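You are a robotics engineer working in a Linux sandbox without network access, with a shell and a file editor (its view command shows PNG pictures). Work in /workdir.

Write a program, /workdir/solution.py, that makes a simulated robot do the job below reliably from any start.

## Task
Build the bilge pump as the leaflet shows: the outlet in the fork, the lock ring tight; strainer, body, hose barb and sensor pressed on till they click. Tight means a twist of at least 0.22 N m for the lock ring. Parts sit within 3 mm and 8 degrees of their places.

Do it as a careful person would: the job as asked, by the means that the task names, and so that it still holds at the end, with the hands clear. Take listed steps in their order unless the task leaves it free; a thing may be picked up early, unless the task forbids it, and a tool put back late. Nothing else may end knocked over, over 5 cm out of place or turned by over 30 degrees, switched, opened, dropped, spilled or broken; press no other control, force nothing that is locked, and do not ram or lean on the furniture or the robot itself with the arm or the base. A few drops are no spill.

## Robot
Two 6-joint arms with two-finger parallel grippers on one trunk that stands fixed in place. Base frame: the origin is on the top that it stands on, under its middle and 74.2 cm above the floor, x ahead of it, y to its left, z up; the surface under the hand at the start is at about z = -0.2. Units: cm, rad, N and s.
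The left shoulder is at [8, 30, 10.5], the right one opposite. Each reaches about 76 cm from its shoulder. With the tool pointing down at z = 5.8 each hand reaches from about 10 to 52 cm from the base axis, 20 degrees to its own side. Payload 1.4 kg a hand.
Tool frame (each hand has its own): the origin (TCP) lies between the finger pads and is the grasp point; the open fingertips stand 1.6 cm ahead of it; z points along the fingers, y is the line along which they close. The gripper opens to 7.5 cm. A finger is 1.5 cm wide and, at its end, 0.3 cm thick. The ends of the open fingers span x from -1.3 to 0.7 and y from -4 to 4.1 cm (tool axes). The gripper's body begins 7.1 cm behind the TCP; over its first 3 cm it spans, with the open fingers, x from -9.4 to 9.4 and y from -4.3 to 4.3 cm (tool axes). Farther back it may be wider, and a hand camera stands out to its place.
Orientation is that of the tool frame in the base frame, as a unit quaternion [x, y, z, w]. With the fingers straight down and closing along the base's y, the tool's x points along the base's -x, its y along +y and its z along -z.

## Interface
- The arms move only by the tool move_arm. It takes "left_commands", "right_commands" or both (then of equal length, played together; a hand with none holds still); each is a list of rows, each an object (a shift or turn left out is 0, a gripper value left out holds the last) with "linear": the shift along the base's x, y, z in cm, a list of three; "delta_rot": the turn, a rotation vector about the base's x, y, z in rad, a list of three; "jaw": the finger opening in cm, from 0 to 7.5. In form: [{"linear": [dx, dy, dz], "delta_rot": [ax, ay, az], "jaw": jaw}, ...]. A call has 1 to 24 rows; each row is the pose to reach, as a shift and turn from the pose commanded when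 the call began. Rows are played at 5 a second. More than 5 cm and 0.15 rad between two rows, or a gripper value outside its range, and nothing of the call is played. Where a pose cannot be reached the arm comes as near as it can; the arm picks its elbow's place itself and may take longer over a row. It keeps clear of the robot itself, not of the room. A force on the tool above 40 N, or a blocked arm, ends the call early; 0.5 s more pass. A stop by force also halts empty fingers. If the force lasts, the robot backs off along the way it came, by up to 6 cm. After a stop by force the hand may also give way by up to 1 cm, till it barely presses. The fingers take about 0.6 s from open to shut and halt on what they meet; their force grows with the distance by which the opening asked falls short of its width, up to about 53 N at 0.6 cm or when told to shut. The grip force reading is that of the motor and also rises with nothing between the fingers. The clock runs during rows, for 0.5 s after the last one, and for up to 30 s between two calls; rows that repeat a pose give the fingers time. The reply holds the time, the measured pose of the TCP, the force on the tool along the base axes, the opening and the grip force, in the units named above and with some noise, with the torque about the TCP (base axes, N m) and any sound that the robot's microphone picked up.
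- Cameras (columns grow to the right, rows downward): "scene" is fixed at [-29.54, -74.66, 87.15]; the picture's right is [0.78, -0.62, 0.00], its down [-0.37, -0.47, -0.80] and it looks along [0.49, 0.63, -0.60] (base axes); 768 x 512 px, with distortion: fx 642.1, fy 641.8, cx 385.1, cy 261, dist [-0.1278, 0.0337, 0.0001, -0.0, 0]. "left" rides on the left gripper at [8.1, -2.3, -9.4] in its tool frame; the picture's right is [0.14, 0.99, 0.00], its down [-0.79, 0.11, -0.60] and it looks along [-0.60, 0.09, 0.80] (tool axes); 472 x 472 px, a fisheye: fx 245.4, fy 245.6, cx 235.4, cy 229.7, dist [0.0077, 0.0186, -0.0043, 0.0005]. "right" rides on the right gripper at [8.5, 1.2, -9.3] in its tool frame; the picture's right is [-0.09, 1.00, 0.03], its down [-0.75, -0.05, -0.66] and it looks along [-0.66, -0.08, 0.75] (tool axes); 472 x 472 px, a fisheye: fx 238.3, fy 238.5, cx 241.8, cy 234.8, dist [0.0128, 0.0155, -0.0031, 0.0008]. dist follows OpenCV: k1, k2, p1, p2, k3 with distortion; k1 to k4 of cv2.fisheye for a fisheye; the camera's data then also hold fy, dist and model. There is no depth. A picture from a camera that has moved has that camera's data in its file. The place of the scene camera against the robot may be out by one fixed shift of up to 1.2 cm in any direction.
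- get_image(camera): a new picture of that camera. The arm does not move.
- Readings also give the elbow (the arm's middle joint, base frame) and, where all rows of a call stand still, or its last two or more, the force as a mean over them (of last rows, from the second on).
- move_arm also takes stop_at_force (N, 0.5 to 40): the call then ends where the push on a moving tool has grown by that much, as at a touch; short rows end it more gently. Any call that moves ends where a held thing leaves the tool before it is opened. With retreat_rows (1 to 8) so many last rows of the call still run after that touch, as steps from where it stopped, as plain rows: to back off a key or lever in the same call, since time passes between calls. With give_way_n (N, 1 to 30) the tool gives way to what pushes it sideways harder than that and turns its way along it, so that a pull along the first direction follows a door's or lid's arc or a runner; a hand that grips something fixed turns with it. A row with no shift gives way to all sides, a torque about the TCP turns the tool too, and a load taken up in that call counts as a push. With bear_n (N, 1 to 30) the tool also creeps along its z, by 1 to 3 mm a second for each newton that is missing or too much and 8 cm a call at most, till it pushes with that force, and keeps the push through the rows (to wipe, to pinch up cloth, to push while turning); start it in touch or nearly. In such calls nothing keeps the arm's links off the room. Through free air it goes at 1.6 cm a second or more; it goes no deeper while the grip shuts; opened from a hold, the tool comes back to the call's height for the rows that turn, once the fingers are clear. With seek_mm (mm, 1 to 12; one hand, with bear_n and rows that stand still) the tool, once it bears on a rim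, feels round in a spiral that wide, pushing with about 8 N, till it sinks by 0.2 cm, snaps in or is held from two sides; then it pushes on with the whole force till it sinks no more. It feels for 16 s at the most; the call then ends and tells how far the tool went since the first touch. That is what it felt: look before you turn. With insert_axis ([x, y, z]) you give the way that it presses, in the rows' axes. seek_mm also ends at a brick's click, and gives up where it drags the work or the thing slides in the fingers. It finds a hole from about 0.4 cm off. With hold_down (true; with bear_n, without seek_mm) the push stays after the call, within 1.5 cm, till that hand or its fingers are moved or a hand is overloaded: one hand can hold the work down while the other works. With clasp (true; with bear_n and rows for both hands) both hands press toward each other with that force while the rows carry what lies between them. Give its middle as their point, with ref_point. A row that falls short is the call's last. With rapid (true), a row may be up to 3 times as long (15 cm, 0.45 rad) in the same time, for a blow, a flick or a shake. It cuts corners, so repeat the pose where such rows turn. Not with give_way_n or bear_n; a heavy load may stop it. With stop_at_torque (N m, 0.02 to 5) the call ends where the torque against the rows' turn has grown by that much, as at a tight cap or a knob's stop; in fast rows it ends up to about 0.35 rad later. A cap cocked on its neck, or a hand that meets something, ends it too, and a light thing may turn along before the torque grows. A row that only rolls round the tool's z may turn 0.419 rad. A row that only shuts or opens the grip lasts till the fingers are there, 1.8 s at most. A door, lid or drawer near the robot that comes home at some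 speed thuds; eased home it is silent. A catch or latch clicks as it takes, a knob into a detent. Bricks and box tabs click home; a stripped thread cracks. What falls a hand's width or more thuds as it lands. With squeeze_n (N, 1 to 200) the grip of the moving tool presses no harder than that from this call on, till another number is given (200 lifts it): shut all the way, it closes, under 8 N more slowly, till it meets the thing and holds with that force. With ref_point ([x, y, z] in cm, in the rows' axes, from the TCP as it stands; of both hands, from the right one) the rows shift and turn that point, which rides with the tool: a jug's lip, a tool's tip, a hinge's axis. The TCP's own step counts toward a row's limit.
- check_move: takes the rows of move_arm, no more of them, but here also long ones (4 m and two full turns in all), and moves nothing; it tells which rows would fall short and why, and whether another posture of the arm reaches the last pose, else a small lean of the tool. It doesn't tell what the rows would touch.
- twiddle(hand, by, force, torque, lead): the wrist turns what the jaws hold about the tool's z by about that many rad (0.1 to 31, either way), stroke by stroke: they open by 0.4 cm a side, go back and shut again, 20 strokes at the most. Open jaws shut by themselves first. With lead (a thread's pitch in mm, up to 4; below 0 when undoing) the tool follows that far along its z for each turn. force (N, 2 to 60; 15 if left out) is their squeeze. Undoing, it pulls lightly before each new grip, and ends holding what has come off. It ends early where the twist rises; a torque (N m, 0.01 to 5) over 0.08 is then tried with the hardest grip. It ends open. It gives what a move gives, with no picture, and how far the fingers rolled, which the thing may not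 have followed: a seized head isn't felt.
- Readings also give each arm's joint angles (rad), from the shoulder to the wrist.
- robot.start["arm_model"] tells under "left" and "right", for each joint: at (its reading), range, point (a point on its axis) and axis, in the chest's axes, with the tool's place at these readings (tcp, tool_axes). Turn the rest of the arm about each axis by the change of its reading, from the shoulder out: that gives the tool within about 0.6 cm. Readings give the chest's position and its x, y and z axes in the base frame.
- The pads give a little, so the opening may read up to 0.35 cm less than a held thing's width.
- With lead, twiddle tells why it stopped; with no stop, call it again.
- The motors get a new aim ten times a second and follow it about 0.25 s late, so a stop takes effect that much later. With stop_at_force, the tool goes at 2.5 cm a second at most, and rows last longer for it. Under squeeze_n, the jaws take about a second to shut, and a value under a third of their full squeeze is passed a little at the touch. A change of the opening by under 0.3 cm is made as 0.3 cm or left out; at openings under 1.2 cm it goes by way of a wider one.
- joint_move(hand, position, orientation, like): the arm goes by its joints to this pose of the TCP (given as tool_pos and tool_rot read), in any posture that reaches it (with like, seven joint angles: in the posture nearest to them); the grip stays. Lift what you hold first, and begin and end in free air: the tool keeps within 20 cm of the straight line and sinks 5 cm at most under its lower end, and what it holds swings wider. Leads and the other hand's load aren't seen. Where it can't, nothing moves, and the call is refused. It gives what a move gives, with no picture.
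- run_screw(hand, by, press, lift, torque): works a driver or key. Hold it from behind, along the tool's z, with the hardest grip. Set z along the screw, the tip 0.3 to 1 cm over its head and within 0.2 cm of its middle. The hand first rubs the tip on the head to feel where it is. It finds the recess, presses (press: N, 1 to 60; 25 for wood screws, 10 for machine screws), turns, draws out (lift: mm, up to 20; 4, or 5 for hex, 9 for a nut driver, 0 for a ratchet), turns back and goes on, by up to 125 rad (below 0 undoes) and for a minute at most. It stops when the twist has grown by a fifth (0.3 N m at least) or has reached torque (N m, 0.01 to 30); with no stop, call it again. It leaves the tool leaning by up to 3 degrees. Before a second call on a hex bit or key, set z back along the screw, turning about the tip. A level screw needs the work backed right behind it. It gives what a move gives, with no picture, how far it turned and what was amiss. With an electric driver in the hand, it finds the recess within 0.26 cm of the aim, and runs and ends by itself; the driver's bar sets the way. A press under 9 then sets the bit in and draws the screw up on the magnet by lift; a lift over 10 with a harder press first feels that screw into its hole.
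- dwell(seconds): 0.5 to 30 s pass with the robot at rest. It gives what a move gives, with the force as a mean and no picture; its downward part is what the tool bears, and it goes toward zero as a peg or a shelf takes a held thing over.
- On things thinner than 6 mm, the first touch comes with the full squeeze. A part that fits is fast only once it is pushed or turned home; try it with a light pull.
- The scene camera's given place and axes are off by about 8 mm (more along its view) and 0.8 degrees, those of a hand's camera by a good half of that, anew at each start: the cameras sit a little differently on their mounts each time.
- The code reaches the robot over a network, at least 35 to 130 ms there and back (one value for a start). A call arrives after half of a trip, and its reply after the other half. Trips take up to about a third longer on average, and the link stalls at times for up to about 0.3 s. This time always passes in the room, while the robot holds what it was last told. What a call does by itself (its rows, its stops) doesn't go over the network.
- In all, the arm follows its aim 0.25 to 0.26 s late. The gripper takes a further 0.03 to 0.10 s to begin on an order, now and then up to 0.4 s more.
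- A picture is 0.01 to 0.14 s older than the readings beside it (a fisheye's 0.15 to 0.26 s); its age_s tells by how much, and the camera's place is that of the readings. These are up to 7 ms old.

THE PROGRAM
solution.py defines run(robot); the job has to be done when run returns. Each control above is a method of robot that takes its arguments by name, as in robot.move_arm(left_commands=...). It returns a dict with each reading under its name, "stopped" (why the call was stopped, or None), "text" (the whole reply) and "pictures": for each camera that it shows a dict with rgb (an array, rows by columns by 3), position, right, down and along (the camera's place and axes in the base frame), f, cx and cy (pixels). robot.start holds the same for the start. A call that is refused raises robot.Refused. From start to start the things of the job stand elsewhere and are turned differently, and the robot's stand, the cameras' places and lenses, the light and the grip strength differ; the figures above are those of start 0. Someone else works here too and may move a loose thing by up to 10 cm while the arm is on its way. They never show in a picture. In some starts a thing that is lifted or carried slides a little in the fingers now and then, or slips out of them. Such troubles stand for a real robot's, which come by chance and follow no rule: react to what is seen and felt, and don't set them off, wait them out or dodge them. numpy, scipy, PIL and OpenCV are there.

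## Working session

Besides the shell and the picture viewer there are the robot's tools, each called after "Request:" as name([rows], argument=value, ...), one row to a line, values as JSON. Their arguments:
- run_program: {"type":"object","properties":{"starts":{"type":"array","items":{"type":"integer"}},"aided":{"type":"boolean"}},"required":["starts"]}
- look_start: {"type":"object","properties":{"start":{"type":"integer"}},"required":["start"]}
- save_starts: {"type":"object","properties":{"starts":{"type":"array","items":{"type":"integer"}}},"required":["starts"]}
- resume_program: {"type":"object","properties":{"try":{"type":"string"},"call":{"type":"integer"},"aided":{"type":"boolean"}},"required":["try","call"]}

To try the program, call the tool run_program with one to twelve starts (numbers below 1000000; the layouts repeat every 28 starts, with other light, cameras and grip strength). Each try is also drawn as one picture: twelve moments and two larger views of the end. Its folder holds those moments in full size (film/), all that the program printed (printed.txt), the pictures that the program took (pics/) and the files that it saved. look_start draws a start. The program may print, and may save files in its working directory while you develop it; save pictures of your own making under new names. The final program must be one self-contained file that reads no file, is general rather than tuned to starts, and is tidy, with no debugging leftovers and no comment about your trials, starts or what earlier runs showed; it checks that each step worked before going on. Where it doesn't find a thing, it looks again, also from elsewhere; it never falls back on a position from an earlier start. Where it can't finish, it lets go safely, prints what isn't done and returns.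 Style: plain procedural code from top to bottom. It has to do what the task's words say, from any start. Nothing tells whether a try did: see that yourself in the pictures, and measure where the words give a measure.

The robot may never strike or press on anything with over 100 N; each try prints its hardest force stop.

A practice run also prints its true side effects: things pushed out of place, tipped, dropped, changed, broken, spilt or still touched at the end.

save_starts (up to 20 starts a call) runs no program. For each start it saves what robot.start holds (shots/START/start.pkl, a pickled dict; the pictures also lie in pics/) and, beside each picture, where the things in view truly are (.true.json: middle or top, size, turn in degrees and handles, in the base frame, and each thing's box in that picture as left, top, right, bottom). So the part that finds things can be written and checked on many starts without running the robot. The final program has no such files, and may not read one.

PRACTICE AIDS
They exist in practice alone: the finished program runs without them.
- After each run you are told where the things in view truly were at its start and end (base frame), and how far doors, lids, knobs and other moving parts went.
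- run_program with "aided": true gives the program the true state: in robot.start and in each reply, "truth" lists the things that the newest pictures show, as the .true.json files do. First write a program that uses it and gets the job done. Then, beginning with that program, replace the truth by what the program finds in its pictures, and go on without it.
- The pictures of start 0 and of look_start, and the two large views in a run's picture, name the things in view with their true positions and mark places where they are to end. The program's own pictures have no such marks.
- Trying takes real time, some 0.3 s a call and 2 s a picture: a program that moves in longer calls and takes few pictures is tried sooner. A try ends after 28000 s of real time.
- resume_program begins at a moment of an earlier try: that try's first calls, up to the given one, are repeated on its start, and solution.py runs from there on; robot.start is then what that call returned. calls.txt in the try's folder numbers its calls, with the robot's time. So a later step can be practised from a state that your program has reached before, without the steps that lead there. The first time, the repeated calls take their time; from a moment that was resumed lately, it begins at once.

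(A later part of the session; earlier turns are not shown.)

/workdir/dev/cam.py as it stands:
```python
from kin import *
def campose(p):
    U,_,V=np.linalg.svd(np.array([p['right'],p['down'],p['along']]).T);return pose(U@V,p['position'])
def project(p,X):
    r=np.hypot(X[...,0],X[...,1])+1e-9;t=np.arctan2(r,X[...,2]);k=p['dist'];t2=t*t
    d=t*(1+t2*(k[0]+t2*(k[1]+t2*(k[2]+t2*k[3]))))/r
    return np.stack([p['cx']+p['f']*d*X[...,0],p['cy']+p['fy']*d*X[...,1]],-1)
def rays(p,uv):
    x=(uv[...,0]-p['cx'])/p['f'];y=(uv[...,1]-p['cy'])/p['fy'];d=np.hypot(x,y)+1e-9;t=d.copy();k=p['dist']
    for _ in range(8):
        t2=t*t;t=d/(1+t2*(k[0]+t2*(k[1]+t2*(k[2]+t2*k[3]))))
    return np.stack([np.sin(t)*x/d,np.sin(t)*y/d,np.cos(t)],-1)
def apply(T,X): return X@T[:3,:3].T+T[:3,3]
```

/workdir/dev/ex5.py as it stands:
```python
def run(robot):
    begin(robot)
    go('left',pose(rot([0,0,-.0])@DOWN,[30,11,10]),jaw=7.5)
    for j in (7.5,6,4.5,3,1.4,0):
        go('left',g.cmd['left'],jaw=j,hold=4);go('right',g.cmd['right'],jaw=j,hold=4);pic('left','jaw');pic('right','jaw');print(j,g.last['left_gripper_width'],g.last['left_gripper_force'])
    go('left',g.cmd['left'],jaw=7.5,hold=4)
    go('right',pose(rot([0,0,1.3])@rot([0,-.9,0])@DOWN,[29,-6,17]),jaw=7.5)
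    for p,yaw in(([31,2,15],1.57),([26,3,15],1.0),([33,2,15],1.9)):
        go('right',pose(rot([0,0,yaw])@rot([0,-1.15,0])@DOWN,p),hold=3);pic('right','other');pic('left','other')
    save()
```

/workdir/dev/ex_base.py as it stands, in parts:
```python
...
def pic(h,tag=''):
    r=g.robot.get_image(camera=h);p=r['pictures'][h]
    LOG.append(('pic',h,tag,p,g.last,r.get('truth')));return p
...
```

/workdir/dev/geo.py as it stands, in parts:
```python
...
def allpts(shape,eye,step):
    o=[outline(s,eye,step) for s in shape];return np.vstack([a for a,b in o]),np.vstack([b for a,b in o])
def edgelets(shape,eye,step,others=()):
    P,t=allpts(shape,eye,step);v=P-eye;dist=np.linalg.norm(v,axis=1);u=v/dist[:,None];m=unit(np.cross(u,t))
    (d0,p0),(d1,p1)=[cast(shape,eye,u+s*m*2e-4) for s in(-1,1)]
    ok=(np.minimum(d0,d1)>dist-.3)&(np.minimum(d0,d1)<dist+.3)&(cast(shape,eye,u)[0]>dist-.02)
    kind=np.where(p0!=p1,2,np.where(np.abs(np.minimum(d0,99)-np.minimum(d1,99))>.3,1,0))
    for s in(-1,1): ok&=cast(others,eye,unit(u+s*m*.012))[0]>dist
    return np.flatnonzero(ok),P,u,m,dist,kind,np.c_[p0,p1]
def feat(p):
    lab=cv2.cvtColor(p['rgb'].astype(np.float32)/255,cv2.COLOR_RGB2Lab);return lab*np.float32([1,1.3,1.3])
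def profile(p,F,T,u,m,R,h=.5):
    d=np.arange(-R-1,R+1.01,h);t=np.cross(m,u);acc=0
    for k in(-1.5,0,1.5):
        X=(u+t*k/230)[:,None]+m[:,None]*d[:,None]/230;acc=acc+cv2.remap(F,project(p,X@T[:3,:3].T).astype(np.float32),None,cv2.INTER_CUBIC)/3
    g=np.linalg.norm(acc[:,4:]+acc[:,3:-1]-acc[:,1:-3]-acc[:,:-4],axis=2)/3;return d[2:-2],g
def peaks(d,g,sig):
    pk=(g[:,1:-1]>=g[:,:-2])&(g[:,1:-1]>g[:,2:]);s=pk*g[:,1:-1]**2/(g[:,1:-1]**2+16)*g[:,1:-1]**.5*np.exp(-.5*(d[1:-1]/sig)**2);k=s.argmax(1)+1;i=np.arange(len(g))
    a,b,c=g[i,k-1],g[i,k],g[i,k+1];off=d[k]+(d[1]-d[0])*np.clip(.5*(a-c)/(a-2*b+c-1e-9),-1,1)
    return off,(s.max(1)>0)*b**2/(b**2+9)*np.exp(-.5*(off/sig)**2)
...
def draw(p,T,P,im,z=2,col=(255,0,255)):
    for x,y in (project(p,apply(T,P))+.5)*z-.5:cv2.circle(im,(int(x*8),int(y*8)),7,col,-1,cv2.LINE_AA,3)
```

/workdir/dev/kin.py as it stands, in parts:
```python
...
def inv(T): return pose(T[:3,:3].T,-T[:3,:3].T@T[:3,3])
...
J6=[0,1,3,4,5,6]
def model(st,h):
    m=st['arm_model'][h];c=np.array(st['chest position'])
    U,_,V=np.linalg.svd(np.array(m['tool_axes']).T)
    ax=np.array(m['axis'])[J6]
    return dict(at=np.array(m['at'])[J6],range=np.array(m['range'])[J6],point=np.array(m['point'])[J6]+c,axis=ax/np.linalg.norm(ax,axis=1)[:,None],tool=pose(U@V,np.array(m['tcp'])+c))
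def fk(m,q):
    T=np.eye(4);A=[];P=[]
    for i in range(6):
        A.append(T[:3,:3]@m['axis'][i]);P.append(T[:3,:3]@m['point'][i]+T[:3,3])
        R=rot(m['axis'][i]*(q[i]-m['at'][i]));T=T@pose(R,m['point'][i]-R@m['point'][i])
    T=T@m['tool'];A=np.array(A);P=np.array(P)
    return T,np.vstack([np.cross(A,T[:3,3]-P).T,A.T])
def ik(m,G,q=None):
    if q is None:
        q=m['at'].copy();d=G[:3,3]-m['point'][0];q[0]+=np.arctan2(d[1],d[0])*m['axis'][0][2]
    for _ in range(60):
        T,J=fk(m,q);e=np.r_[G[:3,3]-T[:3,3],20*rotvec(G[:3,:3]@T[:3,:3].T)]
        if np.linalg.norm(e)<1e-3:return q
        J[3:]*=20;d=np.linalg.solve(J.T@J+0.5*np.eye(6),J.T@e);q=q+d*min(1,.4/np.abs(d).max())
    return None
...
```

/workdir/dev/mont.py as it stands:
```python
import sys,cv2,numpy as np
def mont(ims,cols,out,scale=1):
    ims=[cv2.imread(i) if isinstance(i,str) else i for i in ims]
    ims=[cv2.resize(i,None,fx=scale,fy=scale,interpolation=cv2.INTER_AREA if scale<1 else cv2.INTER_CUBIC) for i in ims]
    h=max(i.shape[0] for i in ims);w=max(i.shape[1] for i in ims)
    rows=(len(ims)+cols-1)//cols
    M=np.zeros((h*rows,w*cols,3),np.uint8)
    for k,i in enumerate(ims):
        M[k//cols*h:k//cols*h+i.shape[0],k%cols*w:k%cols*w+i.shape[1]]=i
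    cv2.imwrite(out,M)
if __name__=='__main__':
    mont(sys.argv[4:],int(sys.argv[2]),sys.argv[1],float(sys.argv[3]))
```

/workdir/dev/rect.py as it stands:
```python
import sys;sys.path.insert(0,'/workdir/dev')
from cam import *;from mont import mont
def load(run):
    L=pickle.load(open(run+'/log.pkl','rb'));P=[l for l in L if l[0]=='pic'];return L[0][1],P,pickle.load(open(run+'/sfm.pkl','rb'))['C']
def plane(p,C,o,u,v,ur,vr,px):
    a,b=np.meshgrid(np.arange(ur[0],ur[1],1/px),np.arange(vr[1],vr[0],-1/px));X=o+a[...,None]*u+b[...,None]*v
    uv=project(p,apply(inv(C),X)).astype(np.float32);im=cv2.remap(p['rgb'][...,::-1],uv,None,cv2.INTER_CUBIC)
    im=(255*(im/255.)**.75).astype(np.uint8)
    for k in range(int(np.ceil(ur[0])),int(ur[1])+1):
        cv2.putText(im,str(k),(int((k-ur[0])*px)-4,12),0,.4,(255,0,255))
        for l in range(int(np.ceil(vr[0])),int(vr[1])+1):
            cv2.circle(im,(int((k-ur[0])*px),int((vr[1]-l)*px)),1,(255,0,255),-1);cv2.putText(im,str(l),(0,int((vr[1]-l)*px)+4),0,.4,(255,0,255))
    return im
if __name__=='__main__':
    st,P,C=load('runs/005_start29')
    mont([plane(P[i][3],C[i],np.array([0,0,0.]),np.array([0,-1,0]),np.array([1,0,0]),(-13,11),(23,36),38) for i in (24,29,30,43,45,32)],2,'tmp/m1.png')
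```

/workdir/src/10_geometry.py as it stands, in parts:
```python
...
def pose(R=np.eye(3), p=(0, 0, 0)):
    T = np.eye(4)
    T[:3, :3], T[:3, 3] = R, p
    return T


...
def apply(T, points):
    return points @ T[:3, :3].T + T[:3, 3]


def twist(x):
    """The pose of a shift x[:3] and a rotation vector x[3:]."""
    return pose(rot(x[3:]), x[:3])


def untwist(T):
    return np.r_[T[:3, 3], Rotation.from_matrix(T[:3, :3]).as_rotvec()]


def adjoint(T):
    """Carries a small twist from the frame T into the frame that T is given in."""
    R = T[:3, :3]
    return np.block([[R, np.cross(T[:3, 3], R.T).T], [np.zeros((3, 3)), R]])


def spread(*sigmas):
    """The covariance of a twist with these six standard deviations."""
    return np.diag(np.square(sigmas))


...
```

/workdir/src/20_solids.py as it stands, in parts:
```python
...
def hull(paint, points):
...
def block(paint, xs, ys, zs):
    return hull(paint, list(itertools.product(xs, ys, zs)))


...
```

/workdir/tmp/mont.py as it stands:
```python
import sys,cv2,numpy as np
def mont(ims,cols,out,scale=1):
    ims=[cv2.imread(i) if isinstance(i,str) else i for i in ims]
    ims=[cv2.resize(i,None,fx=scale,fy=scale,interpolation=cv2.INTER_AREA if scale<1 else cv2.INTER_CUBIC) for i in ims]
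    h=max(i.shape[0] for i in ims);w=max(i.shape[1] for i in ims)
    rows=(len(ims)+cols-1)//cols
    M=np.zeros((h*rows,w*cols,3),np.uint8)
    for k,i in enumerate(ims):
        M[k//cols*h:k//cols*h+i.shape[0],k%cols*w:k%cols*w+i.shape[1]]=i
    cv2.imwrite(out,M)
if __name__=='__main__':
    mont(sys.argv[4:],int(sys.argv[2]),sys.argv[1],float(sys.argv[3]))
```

View /workdir/tmp/m1.png

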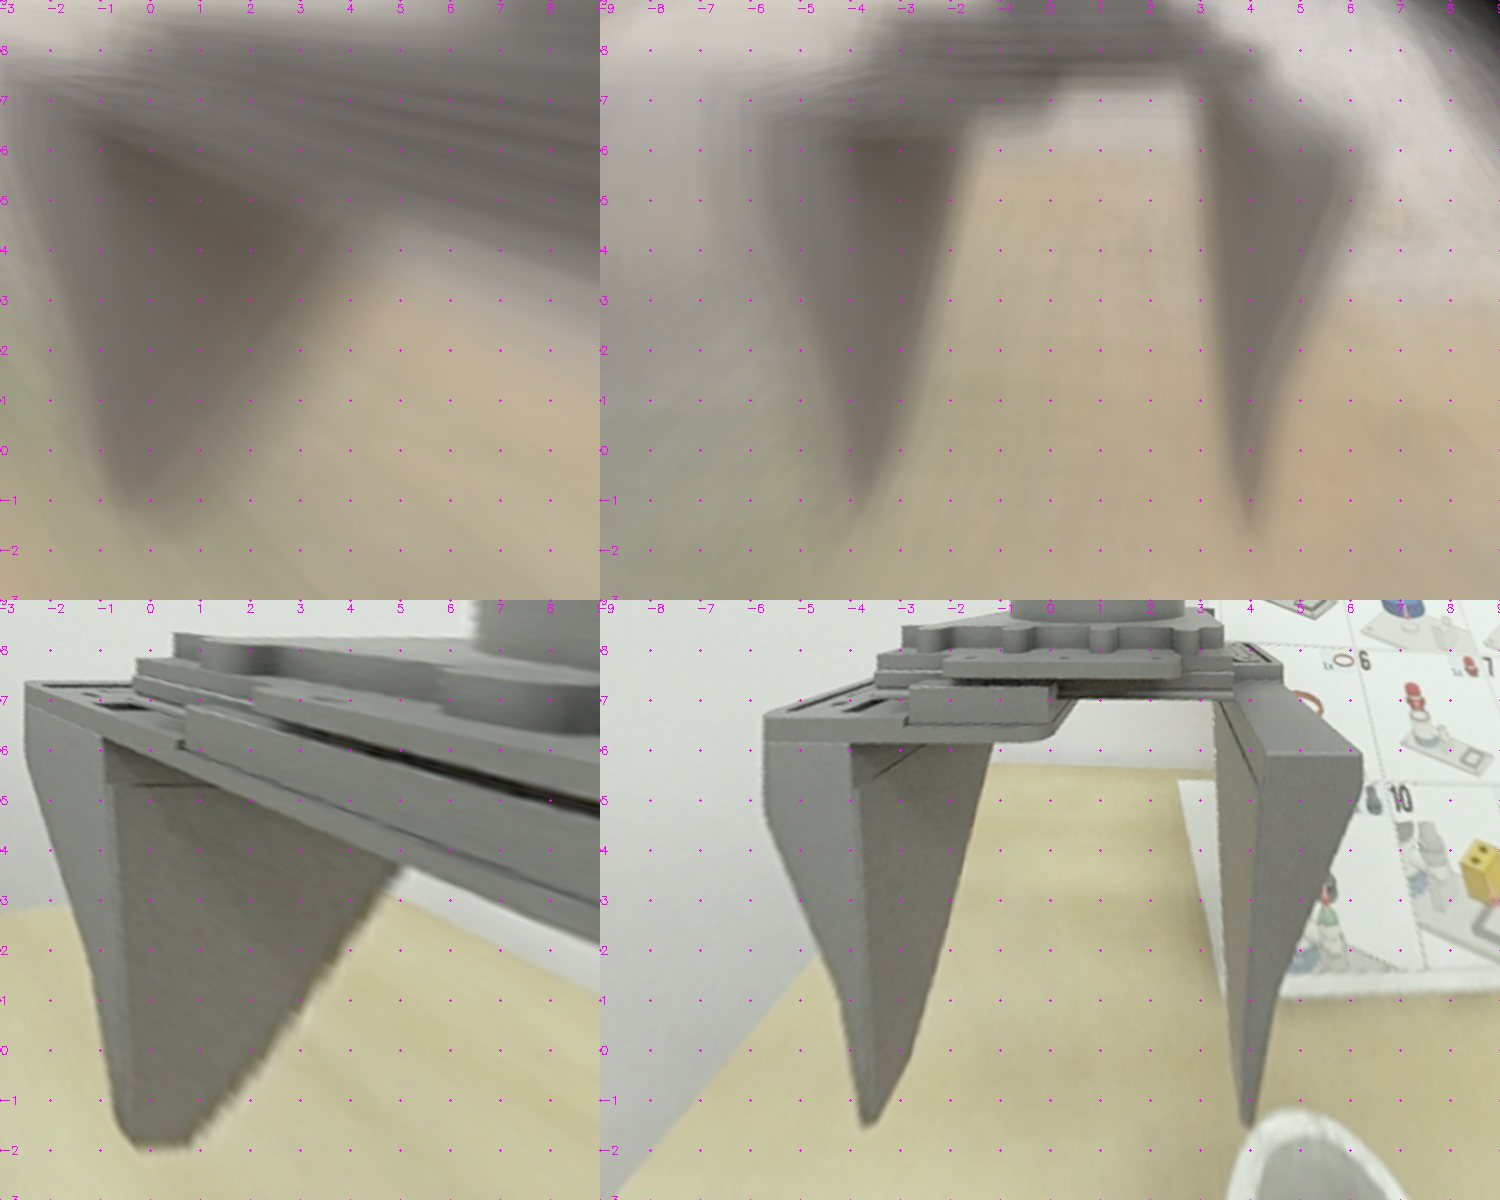

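```bash
cd /workdir; cat > dev/g4.py <<'E'
from geo import *
np.set_printoptions(suppress=True,linewidth=200)
FD=dict(x0=.6,x1=.7,x2=.7,f0=-.7,f1=-2.5,f2=-5.2,t0=.2,t1=.65,t2=2.15,z0=1.6,z1=-1.2,z2=-4.7,i0=0.,i1=.04,i2=.2,za=-6.7,zb=-5.9,zc=-6.15,zr=-6.7,xr=-1.7)
def finger(d,sg,jaw,top):
    y=lambda t:sg*(jaw/2+t)
    lv=lambda x,f,i,t,z:[(x,y(i),z),(x,y(t),z),(f,y(i),z),(f,y(i+.15),z)]
    a,b=lv(d.x0,d.f0,d.i0,d.t0,d.z0),lv(d.x1,d.f1,d.i1,d.t1,d.z1)
    return [hull(BLACK,a+b),hull(BLACK,b+[(d.x2,y(d.t2),d.z2),(d.x2,y(d.t2),top),(d.x2,y(d.i2),top),(d.f2,y(d.i2),-5.),(d.f2,y(d.t2),top),(d.f2,y(d.i2),top)])]
def grip(D,side,jaw):
    d=SimpleNamespace(**D);return finger(d,side,jaw,d.za)+finger(d,-side,jaw,d.zb)
body=lambda side:[block(BLACK,(-9,-1.5),(-6.5,6.5),(-20,-5.9)),block(BLACK,(-9,.7),(-4*side,6.5*side),(-20,-5.9))]
V=[]
for s in range(40):
    st=pickle.load(open(f'shots/{s}/start.pkl','rb'))
    for h,sg in(('left',1),('right',-1)):
        p=st['pictures'][h];V.append(dict(s=s,h=h,sg=sg,T0=inv(campose(p))@model(st,h)['tool'],pics=[(p,feat(p),7.5)]))
for l in pickle.load(open('runs/009_start29/log.pkl','rb')):
    if l[0]=='pic' and l[2]=='jaw' and l[4][l[1]+'_gripper_width']>1:V[58+(l[1]=='right')]['pics'].append((l[3],feat(l[3]),l[4][l[1]+'_gripper_width']))
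G=np.array(list(itertools.product(np.arange(-1.2,1.21,.12),repeat=3)))
for v in V:
    p,F,jaw=v['pics'][0];T=v['T0'];ok,X,u,m,dist,kind,pt=edgelets(grip(FD,v['sg'],jaw),inv(T)[:3,3],.35,body(v['sg']));ok=ok[kind[ok]==2];n=(m*np.where(pt[:,1]==NONE,1,-1)[:,None])[ok]
    B=np.log(cv2.GaussianBlur(F[...,0],None,1)+8);a,b=[cv2.remap(B,project(p,apply(T,(X[ok]+k*n)[None]+G[:,None])).astype(np.float32),None,cv2.INTER_LINEAR) for k in(.12,-.12)]
    v['T']=T@pose(p=G[np.clip(a-b,-.2,.5).sum(1).argmax()])
keys=list(FD);F0=dict(FD)
for sig in(4,3,2,1.5,1.2,1,1,1):
    N=6*len(V)+len(keys);H=np.zeros((N,N));b=np.zeros(N);E=[];cache={}
    for i,v in enumerate(V):
        T=v['T'];eye=inv(T)[:3,3]
        for p,F,jaw in v['pics']:
            if (v['sg'],jaw) not in cache:cache[v['sg'],jaw]=[grip(FD,v['sg'],jaw)]+[grip({**FD,k:FD[k]+1e-6},v['sg'],jaw) for k in keys]
            S=cache[v['sg'],jaw];ok,X,u,m,dist,kind,pt=edgelets(S[0],eye,.15,body(v['sg']));ok=ok[kind[ok]==2]
            off,w=peaks(*profile(p,F,T,u[ok],m[ok],2.5*sig+1),sig);Js=[np.c_[m,np.cross(X,m)][ok]*230/dist[ok,None]];E.append(off[w>.1])
            for s2 in S[1:]:
                X2=allpts(s2,eye,.15)[0];Js.append((((X2-X)*m).sum(1)*230/dist*1e6)[ok,None] if X2.shape==X.shape and np.abs(X2-X).max()<1e-3 else np.zeros((len(ok),1)))
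            Js=np.hstack(Js);cols=list(range(6*i,6*i+6))+list(range(N-len(keys),N));H[np.ix_(cols,cols)]+=Js.T@(Js*w[:,None]);b[cols]+=Js.T@(w*off)
        A=adjoint(T);Pi=A.T@np.linalg.inv(spread(.3,.3,.5,.006,.006,.006))@A;sl=slice(6*i,6*i+6);H[sl,sl]+=Pi;b[sl]+=Pi@untwist(inv(T)@v['T0'])
    for a,k in enumerate(keys):j=N-len(keys)+a;H[j,j]+=25;b[j]+=25*(F0[k]-FD[k])
    x=np.linalg.solve(H,b)
    for i,v in enumerate(V):v['T']=v['T']@twist(x[6*i:6*i+6])
    for k,d in zip(keys,x[-len(keys):]):FD[k]+=d
    print(sig,np.median(np.abs(np.concatenate(E))),flush=True)
print({k:round(float(v),2) for k,v in FD.items()})
e=np.array([untwist(v['T0']@inv(v['T'])) for v in V]);print(e[::2].mean(0).round(3),e[1::2].mean(0).round(3),e.std(0).round(3));print(e[[2,3,58,59,0,1,56,57]].round(3))
pickle.dump({(v['s'],v['h']):inv(v['T']) for v in V},open('dev/mounts.pkl','wb'))
ims=[]
for v in (V[0],V[5],V[58]):
    p,F,jaw=v['pics'][-1];ok,X,u,m,dist,kind,pt=edgelets(grip(FD,v['sg'],jaw),inv(v['T'])[:3,3],.2,body(v['sg']));im=cv2.resize(p['rgb'][...,::-1],None,fx=2,fy=2);draw(p,v['T'],X[ok][kind[ok]==2],im);ims.append(im[::-1,::-1][120:600,130:830])
mont(ims,3,'tmp/m1.png',.9)
E
time OMP_NUM_THREADS=1 python3 dev/g4.py
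```

```text
4 0.9734201412647963
3 0.26704536378383636
2 0.23243552446365356
1.5 0.2067827694118023
1.2 0.1770169511437416
1 0.1667182892560959
1 0.1588727831840515
1 0.15701882541179657
{'x0': 0.84, 'x1': 0.86, 'x2': 0.65, 'f0': -0.35, 'f1': -2.7, 'f2': -6.27, 't0': 0.26, 't1': 0.72, 't2': 2.59, 'z0': 1.4, 'z1': -1.24, 'z2': -5.28, 'i0': -0.02, 'i1': 0.07, 'i2': 0.37, 'za': -6.7, 'zb': -6.02, 'zc': -6.15, 'zr': -6.7, 'xr': -1.7}
[ 0.019 -0.132 -0.052 -0.001  0.001  0.002] [-0.002  0.095  0.05   0.     0.001 -0.001] [0.299 0.348 0.501 0.004 0.003 0.005]
[[-0.623 -0.286  0.609 -0.004  0.003  0.001]
 [ 0.329  0.406  0.352 -0.001 -0.001  0.003]
 [ 0.215 -0.108 -0.453 -0.006 -0.005  0.003]
 [-0.308  0.866 -0.072 -0.002  0.004  0.013]
 [-0.385 -0.282 -0.008  0.004 -0.001 -0.006]
 [-0.083  0.66  -0.077 -0.001  0.004 -0.   ]
 [ 0.232 -0.273 -0.724  0.002 -0.001 -0.003]
 [ 0.233  0.322 -0.613  0.002  0.001 -0.004]]
real	0m42.853s
user	0m42.151s
sys	0m1.003s
```

View /workdir/tmp/m1.png

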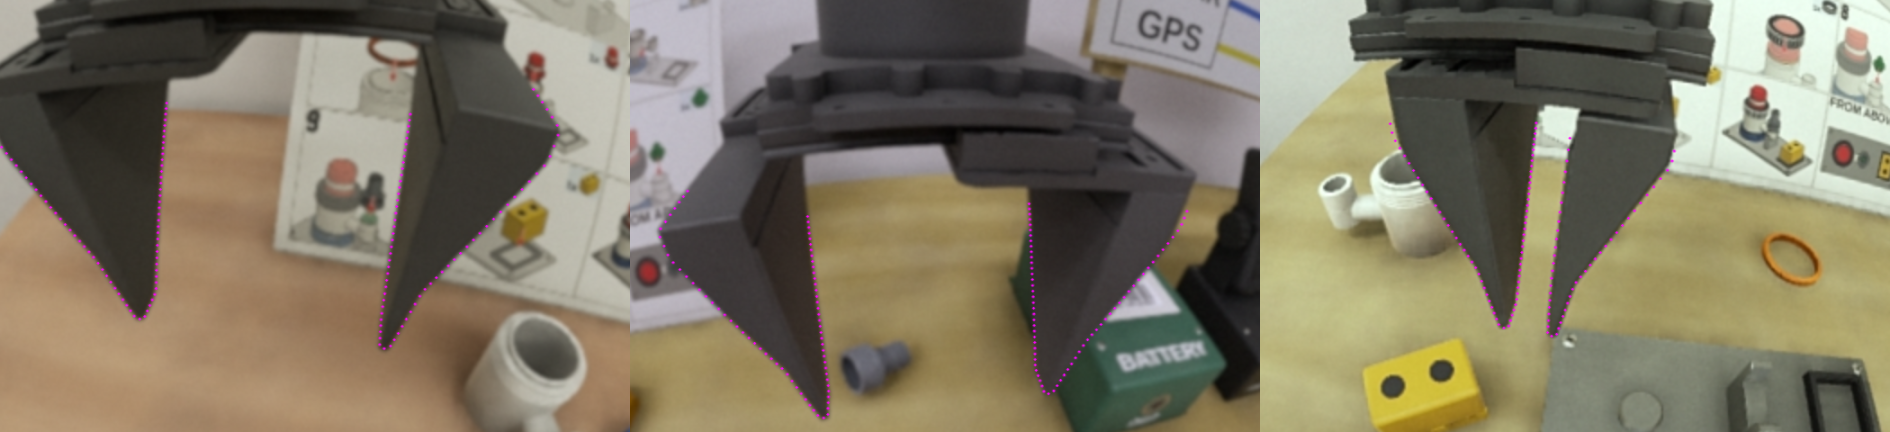

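```bash
cd /workdir; sed -i 's/H\[j,j\]+=25;b\[j\]+=25\*(F0\[k\]-FD\[k\])/ww=1e7 if k in("z0",) else 25;H[j,j]+=ww;b[j]+=ww*(F0[k]-FD[k])/; s/ok=ok\[kind\[ok\]==2\]$/ok=ok[(kind[ok]==2)\&((X[ok,2]>-4.3)|(X[ok,1]*v["sg"]<0))]/' dev/g4.py; OMP_NUM_THREADS=1 python3 dev/g4.py | tail -12; cat > dev/g5.py <<'E'
from geo import *
from rect import load
from kin import ik
from scipy.optimize import least_squares
np.set_printoptions(suppress=True,linewidth=200)
st,P,_=load('runs/005_start29');W,C=pickle.load(open('dev/g3.pkl','rb'));M=pickle.load(open('dev/mounts.pkl','rb'))
P=[];CM=[]
for r in('005','008'):
    for l in pickle.load(open(f'runs/{r}_start29/log.pkl','rb')):
        if l[0]=='move':c=l[2]
        if l[0]=='pic':P.append(l);CM.append(c)
for c in C:c[:3,3]*=1.009
for h in('left','right'):
    idx=[i for i in range(len(P)) if P[i][1]==h and i not in(48,49,56,62)];m=model(st,h);Q={i:np.array(P[i][4][h+'_joint angles'])[J6] for i in idx}
    X0=inv(m['tool'])@campose(st['pictures'][h]);Q={i:ik(m,campose(P[i][3])@inv(X0),Q[i]) for i in idx}
    dirn={i:np.clip((ik(m,CM[i],Q[i])-Q[i])/[.004,.015,.009,.011,.011,.008],-1,1) for i in idx}
    def lever(q):
        T,J=fk(m,q);c=T[:3,:3]@[-4.4,0,-14];return (J[:3]+np.cross(J[3:].T,c).T)[2]
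    for name,use in(('off',[]),('off+sag',[1]),('off+base',[2]),('off+bl',[3]),('off+sag+bl',[1,3]),('off+sag+bl+gain',[1,3,4]),('all',[1,2,3,4])):
        def res(y):
            y=y.reshape(-1,6);o=[]
            for i in idx:
                q=Q[i]+y[0]+y[1]*lever(Q[i])/30+y[3]*dirn[i]+y[4]*(Q[i]-m['at'])
                e=untwist(inv(twist(y[2])@fk(m,q)[0]@twist(y[5]))@C[i]@inv(M[29,h]));o.append(e/[.05,.05,.05,.002,.002,.002])
            sg=np.array([[.05]*6,[.02]*6,[.5]*3+[.01]*3,[.005]*6,[.01]*6,[.1]*3+[.005]*3])
            for k in(1,2,3,4):
                if k not in use:sg[k]=1e-6
            return np.r_[np.ravel(o),(y/sg).ravel()]
        r=least_squares(res,np.zeros(36));y=r.x.reshape(-1,6);print(h,name,(r.fun[:-36].reshape(-1,6).std(0)*[.05,.05,.05,2,2,2]).round(2))
        if name in('off','off+sag+bl','all'):print(y[[0]+use+[5]].round(3))
E
python3 dev/g5.py
```

```text
1 0.11802362650632858
1 0.11678147315979004
{'x0': 0.77, 'x1': 0.77, 'x2': 0.77, 'f0': -0.43, 'f1': -2.76, 'f2': -6.41, 't0': 0.27, 't1': 0.75, 't2': 2.51, 'z0': 1.6, 'z1': -1.07, 'z2': -5.29, 'i0': -0.0, 'i1': 0.08, 'i2': 0.37, 'za': -6.7, 'zb': -5.97, 'zc': -6.15, 'zr': -6.7, 'xr': -1.7}
[ 0.003 -0.187  0.084 -0.     0.001  0.001] [0.014 0.032 0.184 0.001 0.    0.   ] [0.294 0.341 0.507 0.004 0.004 0.004]
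[[-0.63  -0.333  0.744 -0.003  0.003 -0.001]
 [ 0.364  0.326  0.482 -0.002 -0.002  0.005]
 [ 0.239 -0.094 -0.355 -0.001 -0.008  0.002]
 [-0.306  0.839  0.049  0.001  0.005  0.013]
 [-0.381 -0.308  0.112  0.006 -0.003 -0.009]
 [-0.063  0.591  0.067 -0.001  0.003 -0.   ]
 [ 0.194 -0.347 -0.567  0.002  0.    -0.003]
 [ 0.223  0.271 -0.498  0.004  0.002 -0.002]]
left off [0.25 0.21 0.11 5.37 3.58 3.94]
[[-0.033  0.01   0.003  0.02  -0.045  0.01 ]
 [-0.093  0.014 -0.226  0.007  0.004 -0.   ]]
left off+sag [0.24 0.21 0.11 4.63 3.26 3.71]
left off+base [0.07 0.08 0.04 2.21 3.02 3.2 ]
left off+bl [0.24 0.2  0.11 5.75 3.57 2.95]
left off+sag+bl [0.22 0.2  0.11 5.03 3.39 2.91]
[[-0.034  0.013  0.007  0.018 -0.044  0.009]
 [ 0.     0.004  0.004 -0.039  0.066  0.   ]
 [-0.003  0.     0.     0.002 -0.001 -0.   ]
 [-0.127 -0.014 -0.181  0.008  0.004  0.   ]]
left off+sag+bl+gain [0.2  0.19 0.11 4.6  3.3  3.49]
left all [0.04 0.06 0.03 1.54 2.15 1.88]
[[-0.022  0.011 -0.005  0.023 -0.057  0.025]
 [-0.     0.002 -0.013 -0.017  0.    -0.   ]
 [ 0.655  0.558 -0.172  0.004 -0.01  -0.006]
 [-0.003 -0.001 -0.001 -0.001 -0.001 -0.001]
 [-0.001  0.008  0.002 -0.001 -0.004  0.   ]
 [-0.122  0.007 -0.115 -0.001  0.001 -0.   ]]
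right off [0.26 0.22 0.17 6.01 5.65 4.56]
[[-0.009  0.011 -0.003  0.019  0.006 -0.005]
 [-0.098 -0.059  0.005 -0.004  0.003  0.001]]
right off+sag [0.25 0.2  0.12 6.48 5.5  4.46]
right off+base [0.07 0.06 0.06 4.01 4.48 3.4 ]
right off+bl [0.26 0.2  0.17 5.41 5.52 3.58]
right off+sag+bl [0.24 0.18 0.13 5.97 5.56 3.22]
[[-0.008  0.023 -0.035  0.022  0.008 -0.004]
 [-0.     0.009 -0.03  -0.004 -0.01   0.   ]
 [-0.003 -0.001 -0.001 -0.001 -0.001  0.001]
 [-0.081 -0.056  0.053 -0.004 -0.     0.001]]
right off+sag+bl+gain [0.19 0.13 0.14 6.02 5.57 5.18]
right all [0.05 0.04 0.04 2.94 2.86 1.7 ]
[[-0.013 -0.01   0.019  0.027 -0.006  0.003]
 [-0.    -0.013  0.012 -0.056 -0.006  0.   ]
 [ 0.754  0.022 -0.443 -0.002 -0.016  0.008]
 [-0.002 -0.001 -0.001 -0.001 -0.001 -0.   ]
 [ 0.002 -0.     0.002  0.003 -0.003  0.001]
 [-0.138  0.023 -0.095  0.    -0.002 -0.   ]]
```

```bash
cd /workdir && ls -la . dev src runs && wc -l dev/*.py src/*.py
```

```text
.:
total 44
drwxr-xr-x  9 agent agent 4096 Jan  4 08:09 .
drwxr-xr-x 22 root  root  4096 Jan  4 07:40 ..
drwxr-xr-x  2 agent agent 4096 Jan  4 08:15 dev
drwxr-xr-x  2 agent agent 4096 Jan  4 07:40 pics
drwxr-xr-x 10 agent agent 4096 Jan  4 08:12 runs
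drwxr-xr-x 42 agent agent 4096 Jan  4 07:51 shots
-rw-r--r--  1 agent agent 3556 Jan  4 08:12 solution.py
drwxr-xr-x  2 agent agent 4096 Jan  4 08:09 src
drwxr-xr-x  3 agent agent 4096 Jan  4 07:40 start0
drwxr-xr-x  2 agent agent 4096 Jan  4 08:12 tmp

dev:
total 580
drwxr-xr-x 2 agent agent   4096 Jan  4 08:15 .
drwxr-xr-x 9 agent agent   4096 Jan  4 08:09 ..
-rw-r--r-- 1 agent agent    683 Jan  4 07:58 cam.py
-rw-r--r-- 1 agent agent   2268 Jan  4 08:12 dims.json
-rw-r--r-- 1 agent agent    913 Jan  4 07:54 ex1.py
-rw-r--r-- 1 agent agent    520 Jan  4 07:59 ex2.py
-rw-r--r-- 1 agent agent   2110 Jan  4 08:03 ex3.py
-rw-r--r-- 1 agent agent    866 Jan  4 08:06 ex4.py
-rw-r--r-- 1 agent agent    629 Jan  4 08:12 ex5.py
-rw-r--r-- 1 agent agent   1412 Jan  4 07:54 ex_base.py
-rw-r--r-- 1 agent agent    611 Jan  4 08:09 g1.py
-rw-r--r-- 1 agent agent 455268 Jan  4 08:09 g2.pkl
-rw-r--r-- 1 agent agent   2368 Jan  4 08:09 g2.py
-rw-r--r-- 1 agent agent  12144 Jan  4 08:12 g3.pkl
-rw-r--r-- 1 agent agent   4398 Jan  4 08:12 g3.py
-rw-r--r-- 1 agent agent   3818 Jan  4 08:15 g4.py
-rw-r--r-- 1 agent agent   1817 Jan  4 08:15 g5.py
-rw-r--r-- 1 agent agent   5474 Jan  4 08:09 geo.py
-rw-r--r-- 1 agent agent   1515 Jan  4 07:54 kin.py
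-rw-r--r-- 1 agent agent    610 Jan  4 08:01 mont.py
-rw-r--r-- 1 agent agent  13413 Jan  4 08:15 mounts.pkl
-rw-r--r-- 1 agent agent   1001 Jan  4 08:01 plot.py
-rw-r--r-- 1 agent agent   1092 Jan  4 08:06 rect.py
-rw-r--r-- 1 agent agent    897 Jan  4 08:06 scale.py
-rw-r--r-- 1 agent agent    372 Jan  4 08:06 scales.pkl
-rw-r--r-- 1 agent agent   4725 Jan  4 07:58 sfm.py

runs:
total 40
drwxr-xr-x 10 agent agent 4096 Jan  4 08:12 .
drwxr-xr-x  9 agent agent 4096 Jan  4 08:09 ..
drwxr-xr-x  3 agent agent 4096 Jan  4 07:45 002_start1
drwxr-xr-x  4 agent agent 4096 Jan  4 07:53 004_start0
drwxr-xr-x  4 agent agent 4096 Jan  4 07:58 005_start1
drwxr-xr-x  4 agent agent 4096 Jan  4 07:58 005_start29
drwxr-xr-x  4 agent agent 4096 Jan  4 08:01 006_start3
drwxr-xr-x  4 agent agent 4096 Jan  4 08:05 007_start3
drwxr-xr-x  4 agent agent 4096 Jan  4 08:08 008_start29
drwxr-xr-x  4 agent agent 4096 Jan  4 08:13 009_start29

src:
total 24
drwxr-xr-x 2 agent agent 4096 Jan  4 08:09 .
drwxr-xr-x 9 agent agent 4096 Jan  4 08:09 ..
-rw-r--r-- 1 agent agent  177 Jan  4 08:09 00_head.py
-rw-r--r-- 1 agent agent 1248 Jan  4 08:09 10_geometry.py
-rw-r--r-- 1 agent agent 5093 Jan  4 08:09 20_solids.py
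   13 dev/cam.py
   15 dev/ex1.py
   12 dev/ex2.py
   36 dev/ex3.py
   13 dev/ex4.py
   10 dev/ex5.py
   31 dev/ex_base.py
   12 dev/g1.py
   38 dev/g2.py
   57 dev/g3.py
   48 dev/g4.py
   30 dev/g5.py
   58 dev/geo.py
   31 dev/kin.py
   12 dev/mont.py
   15 dev/plot.py
   16 dev/rect.py
   19 dev/scale.py
   83 dev/sfm.py
    9 src/00_head.py
   60 src/10_geometry.py
  101 src/20_solids.py
  719 total
```

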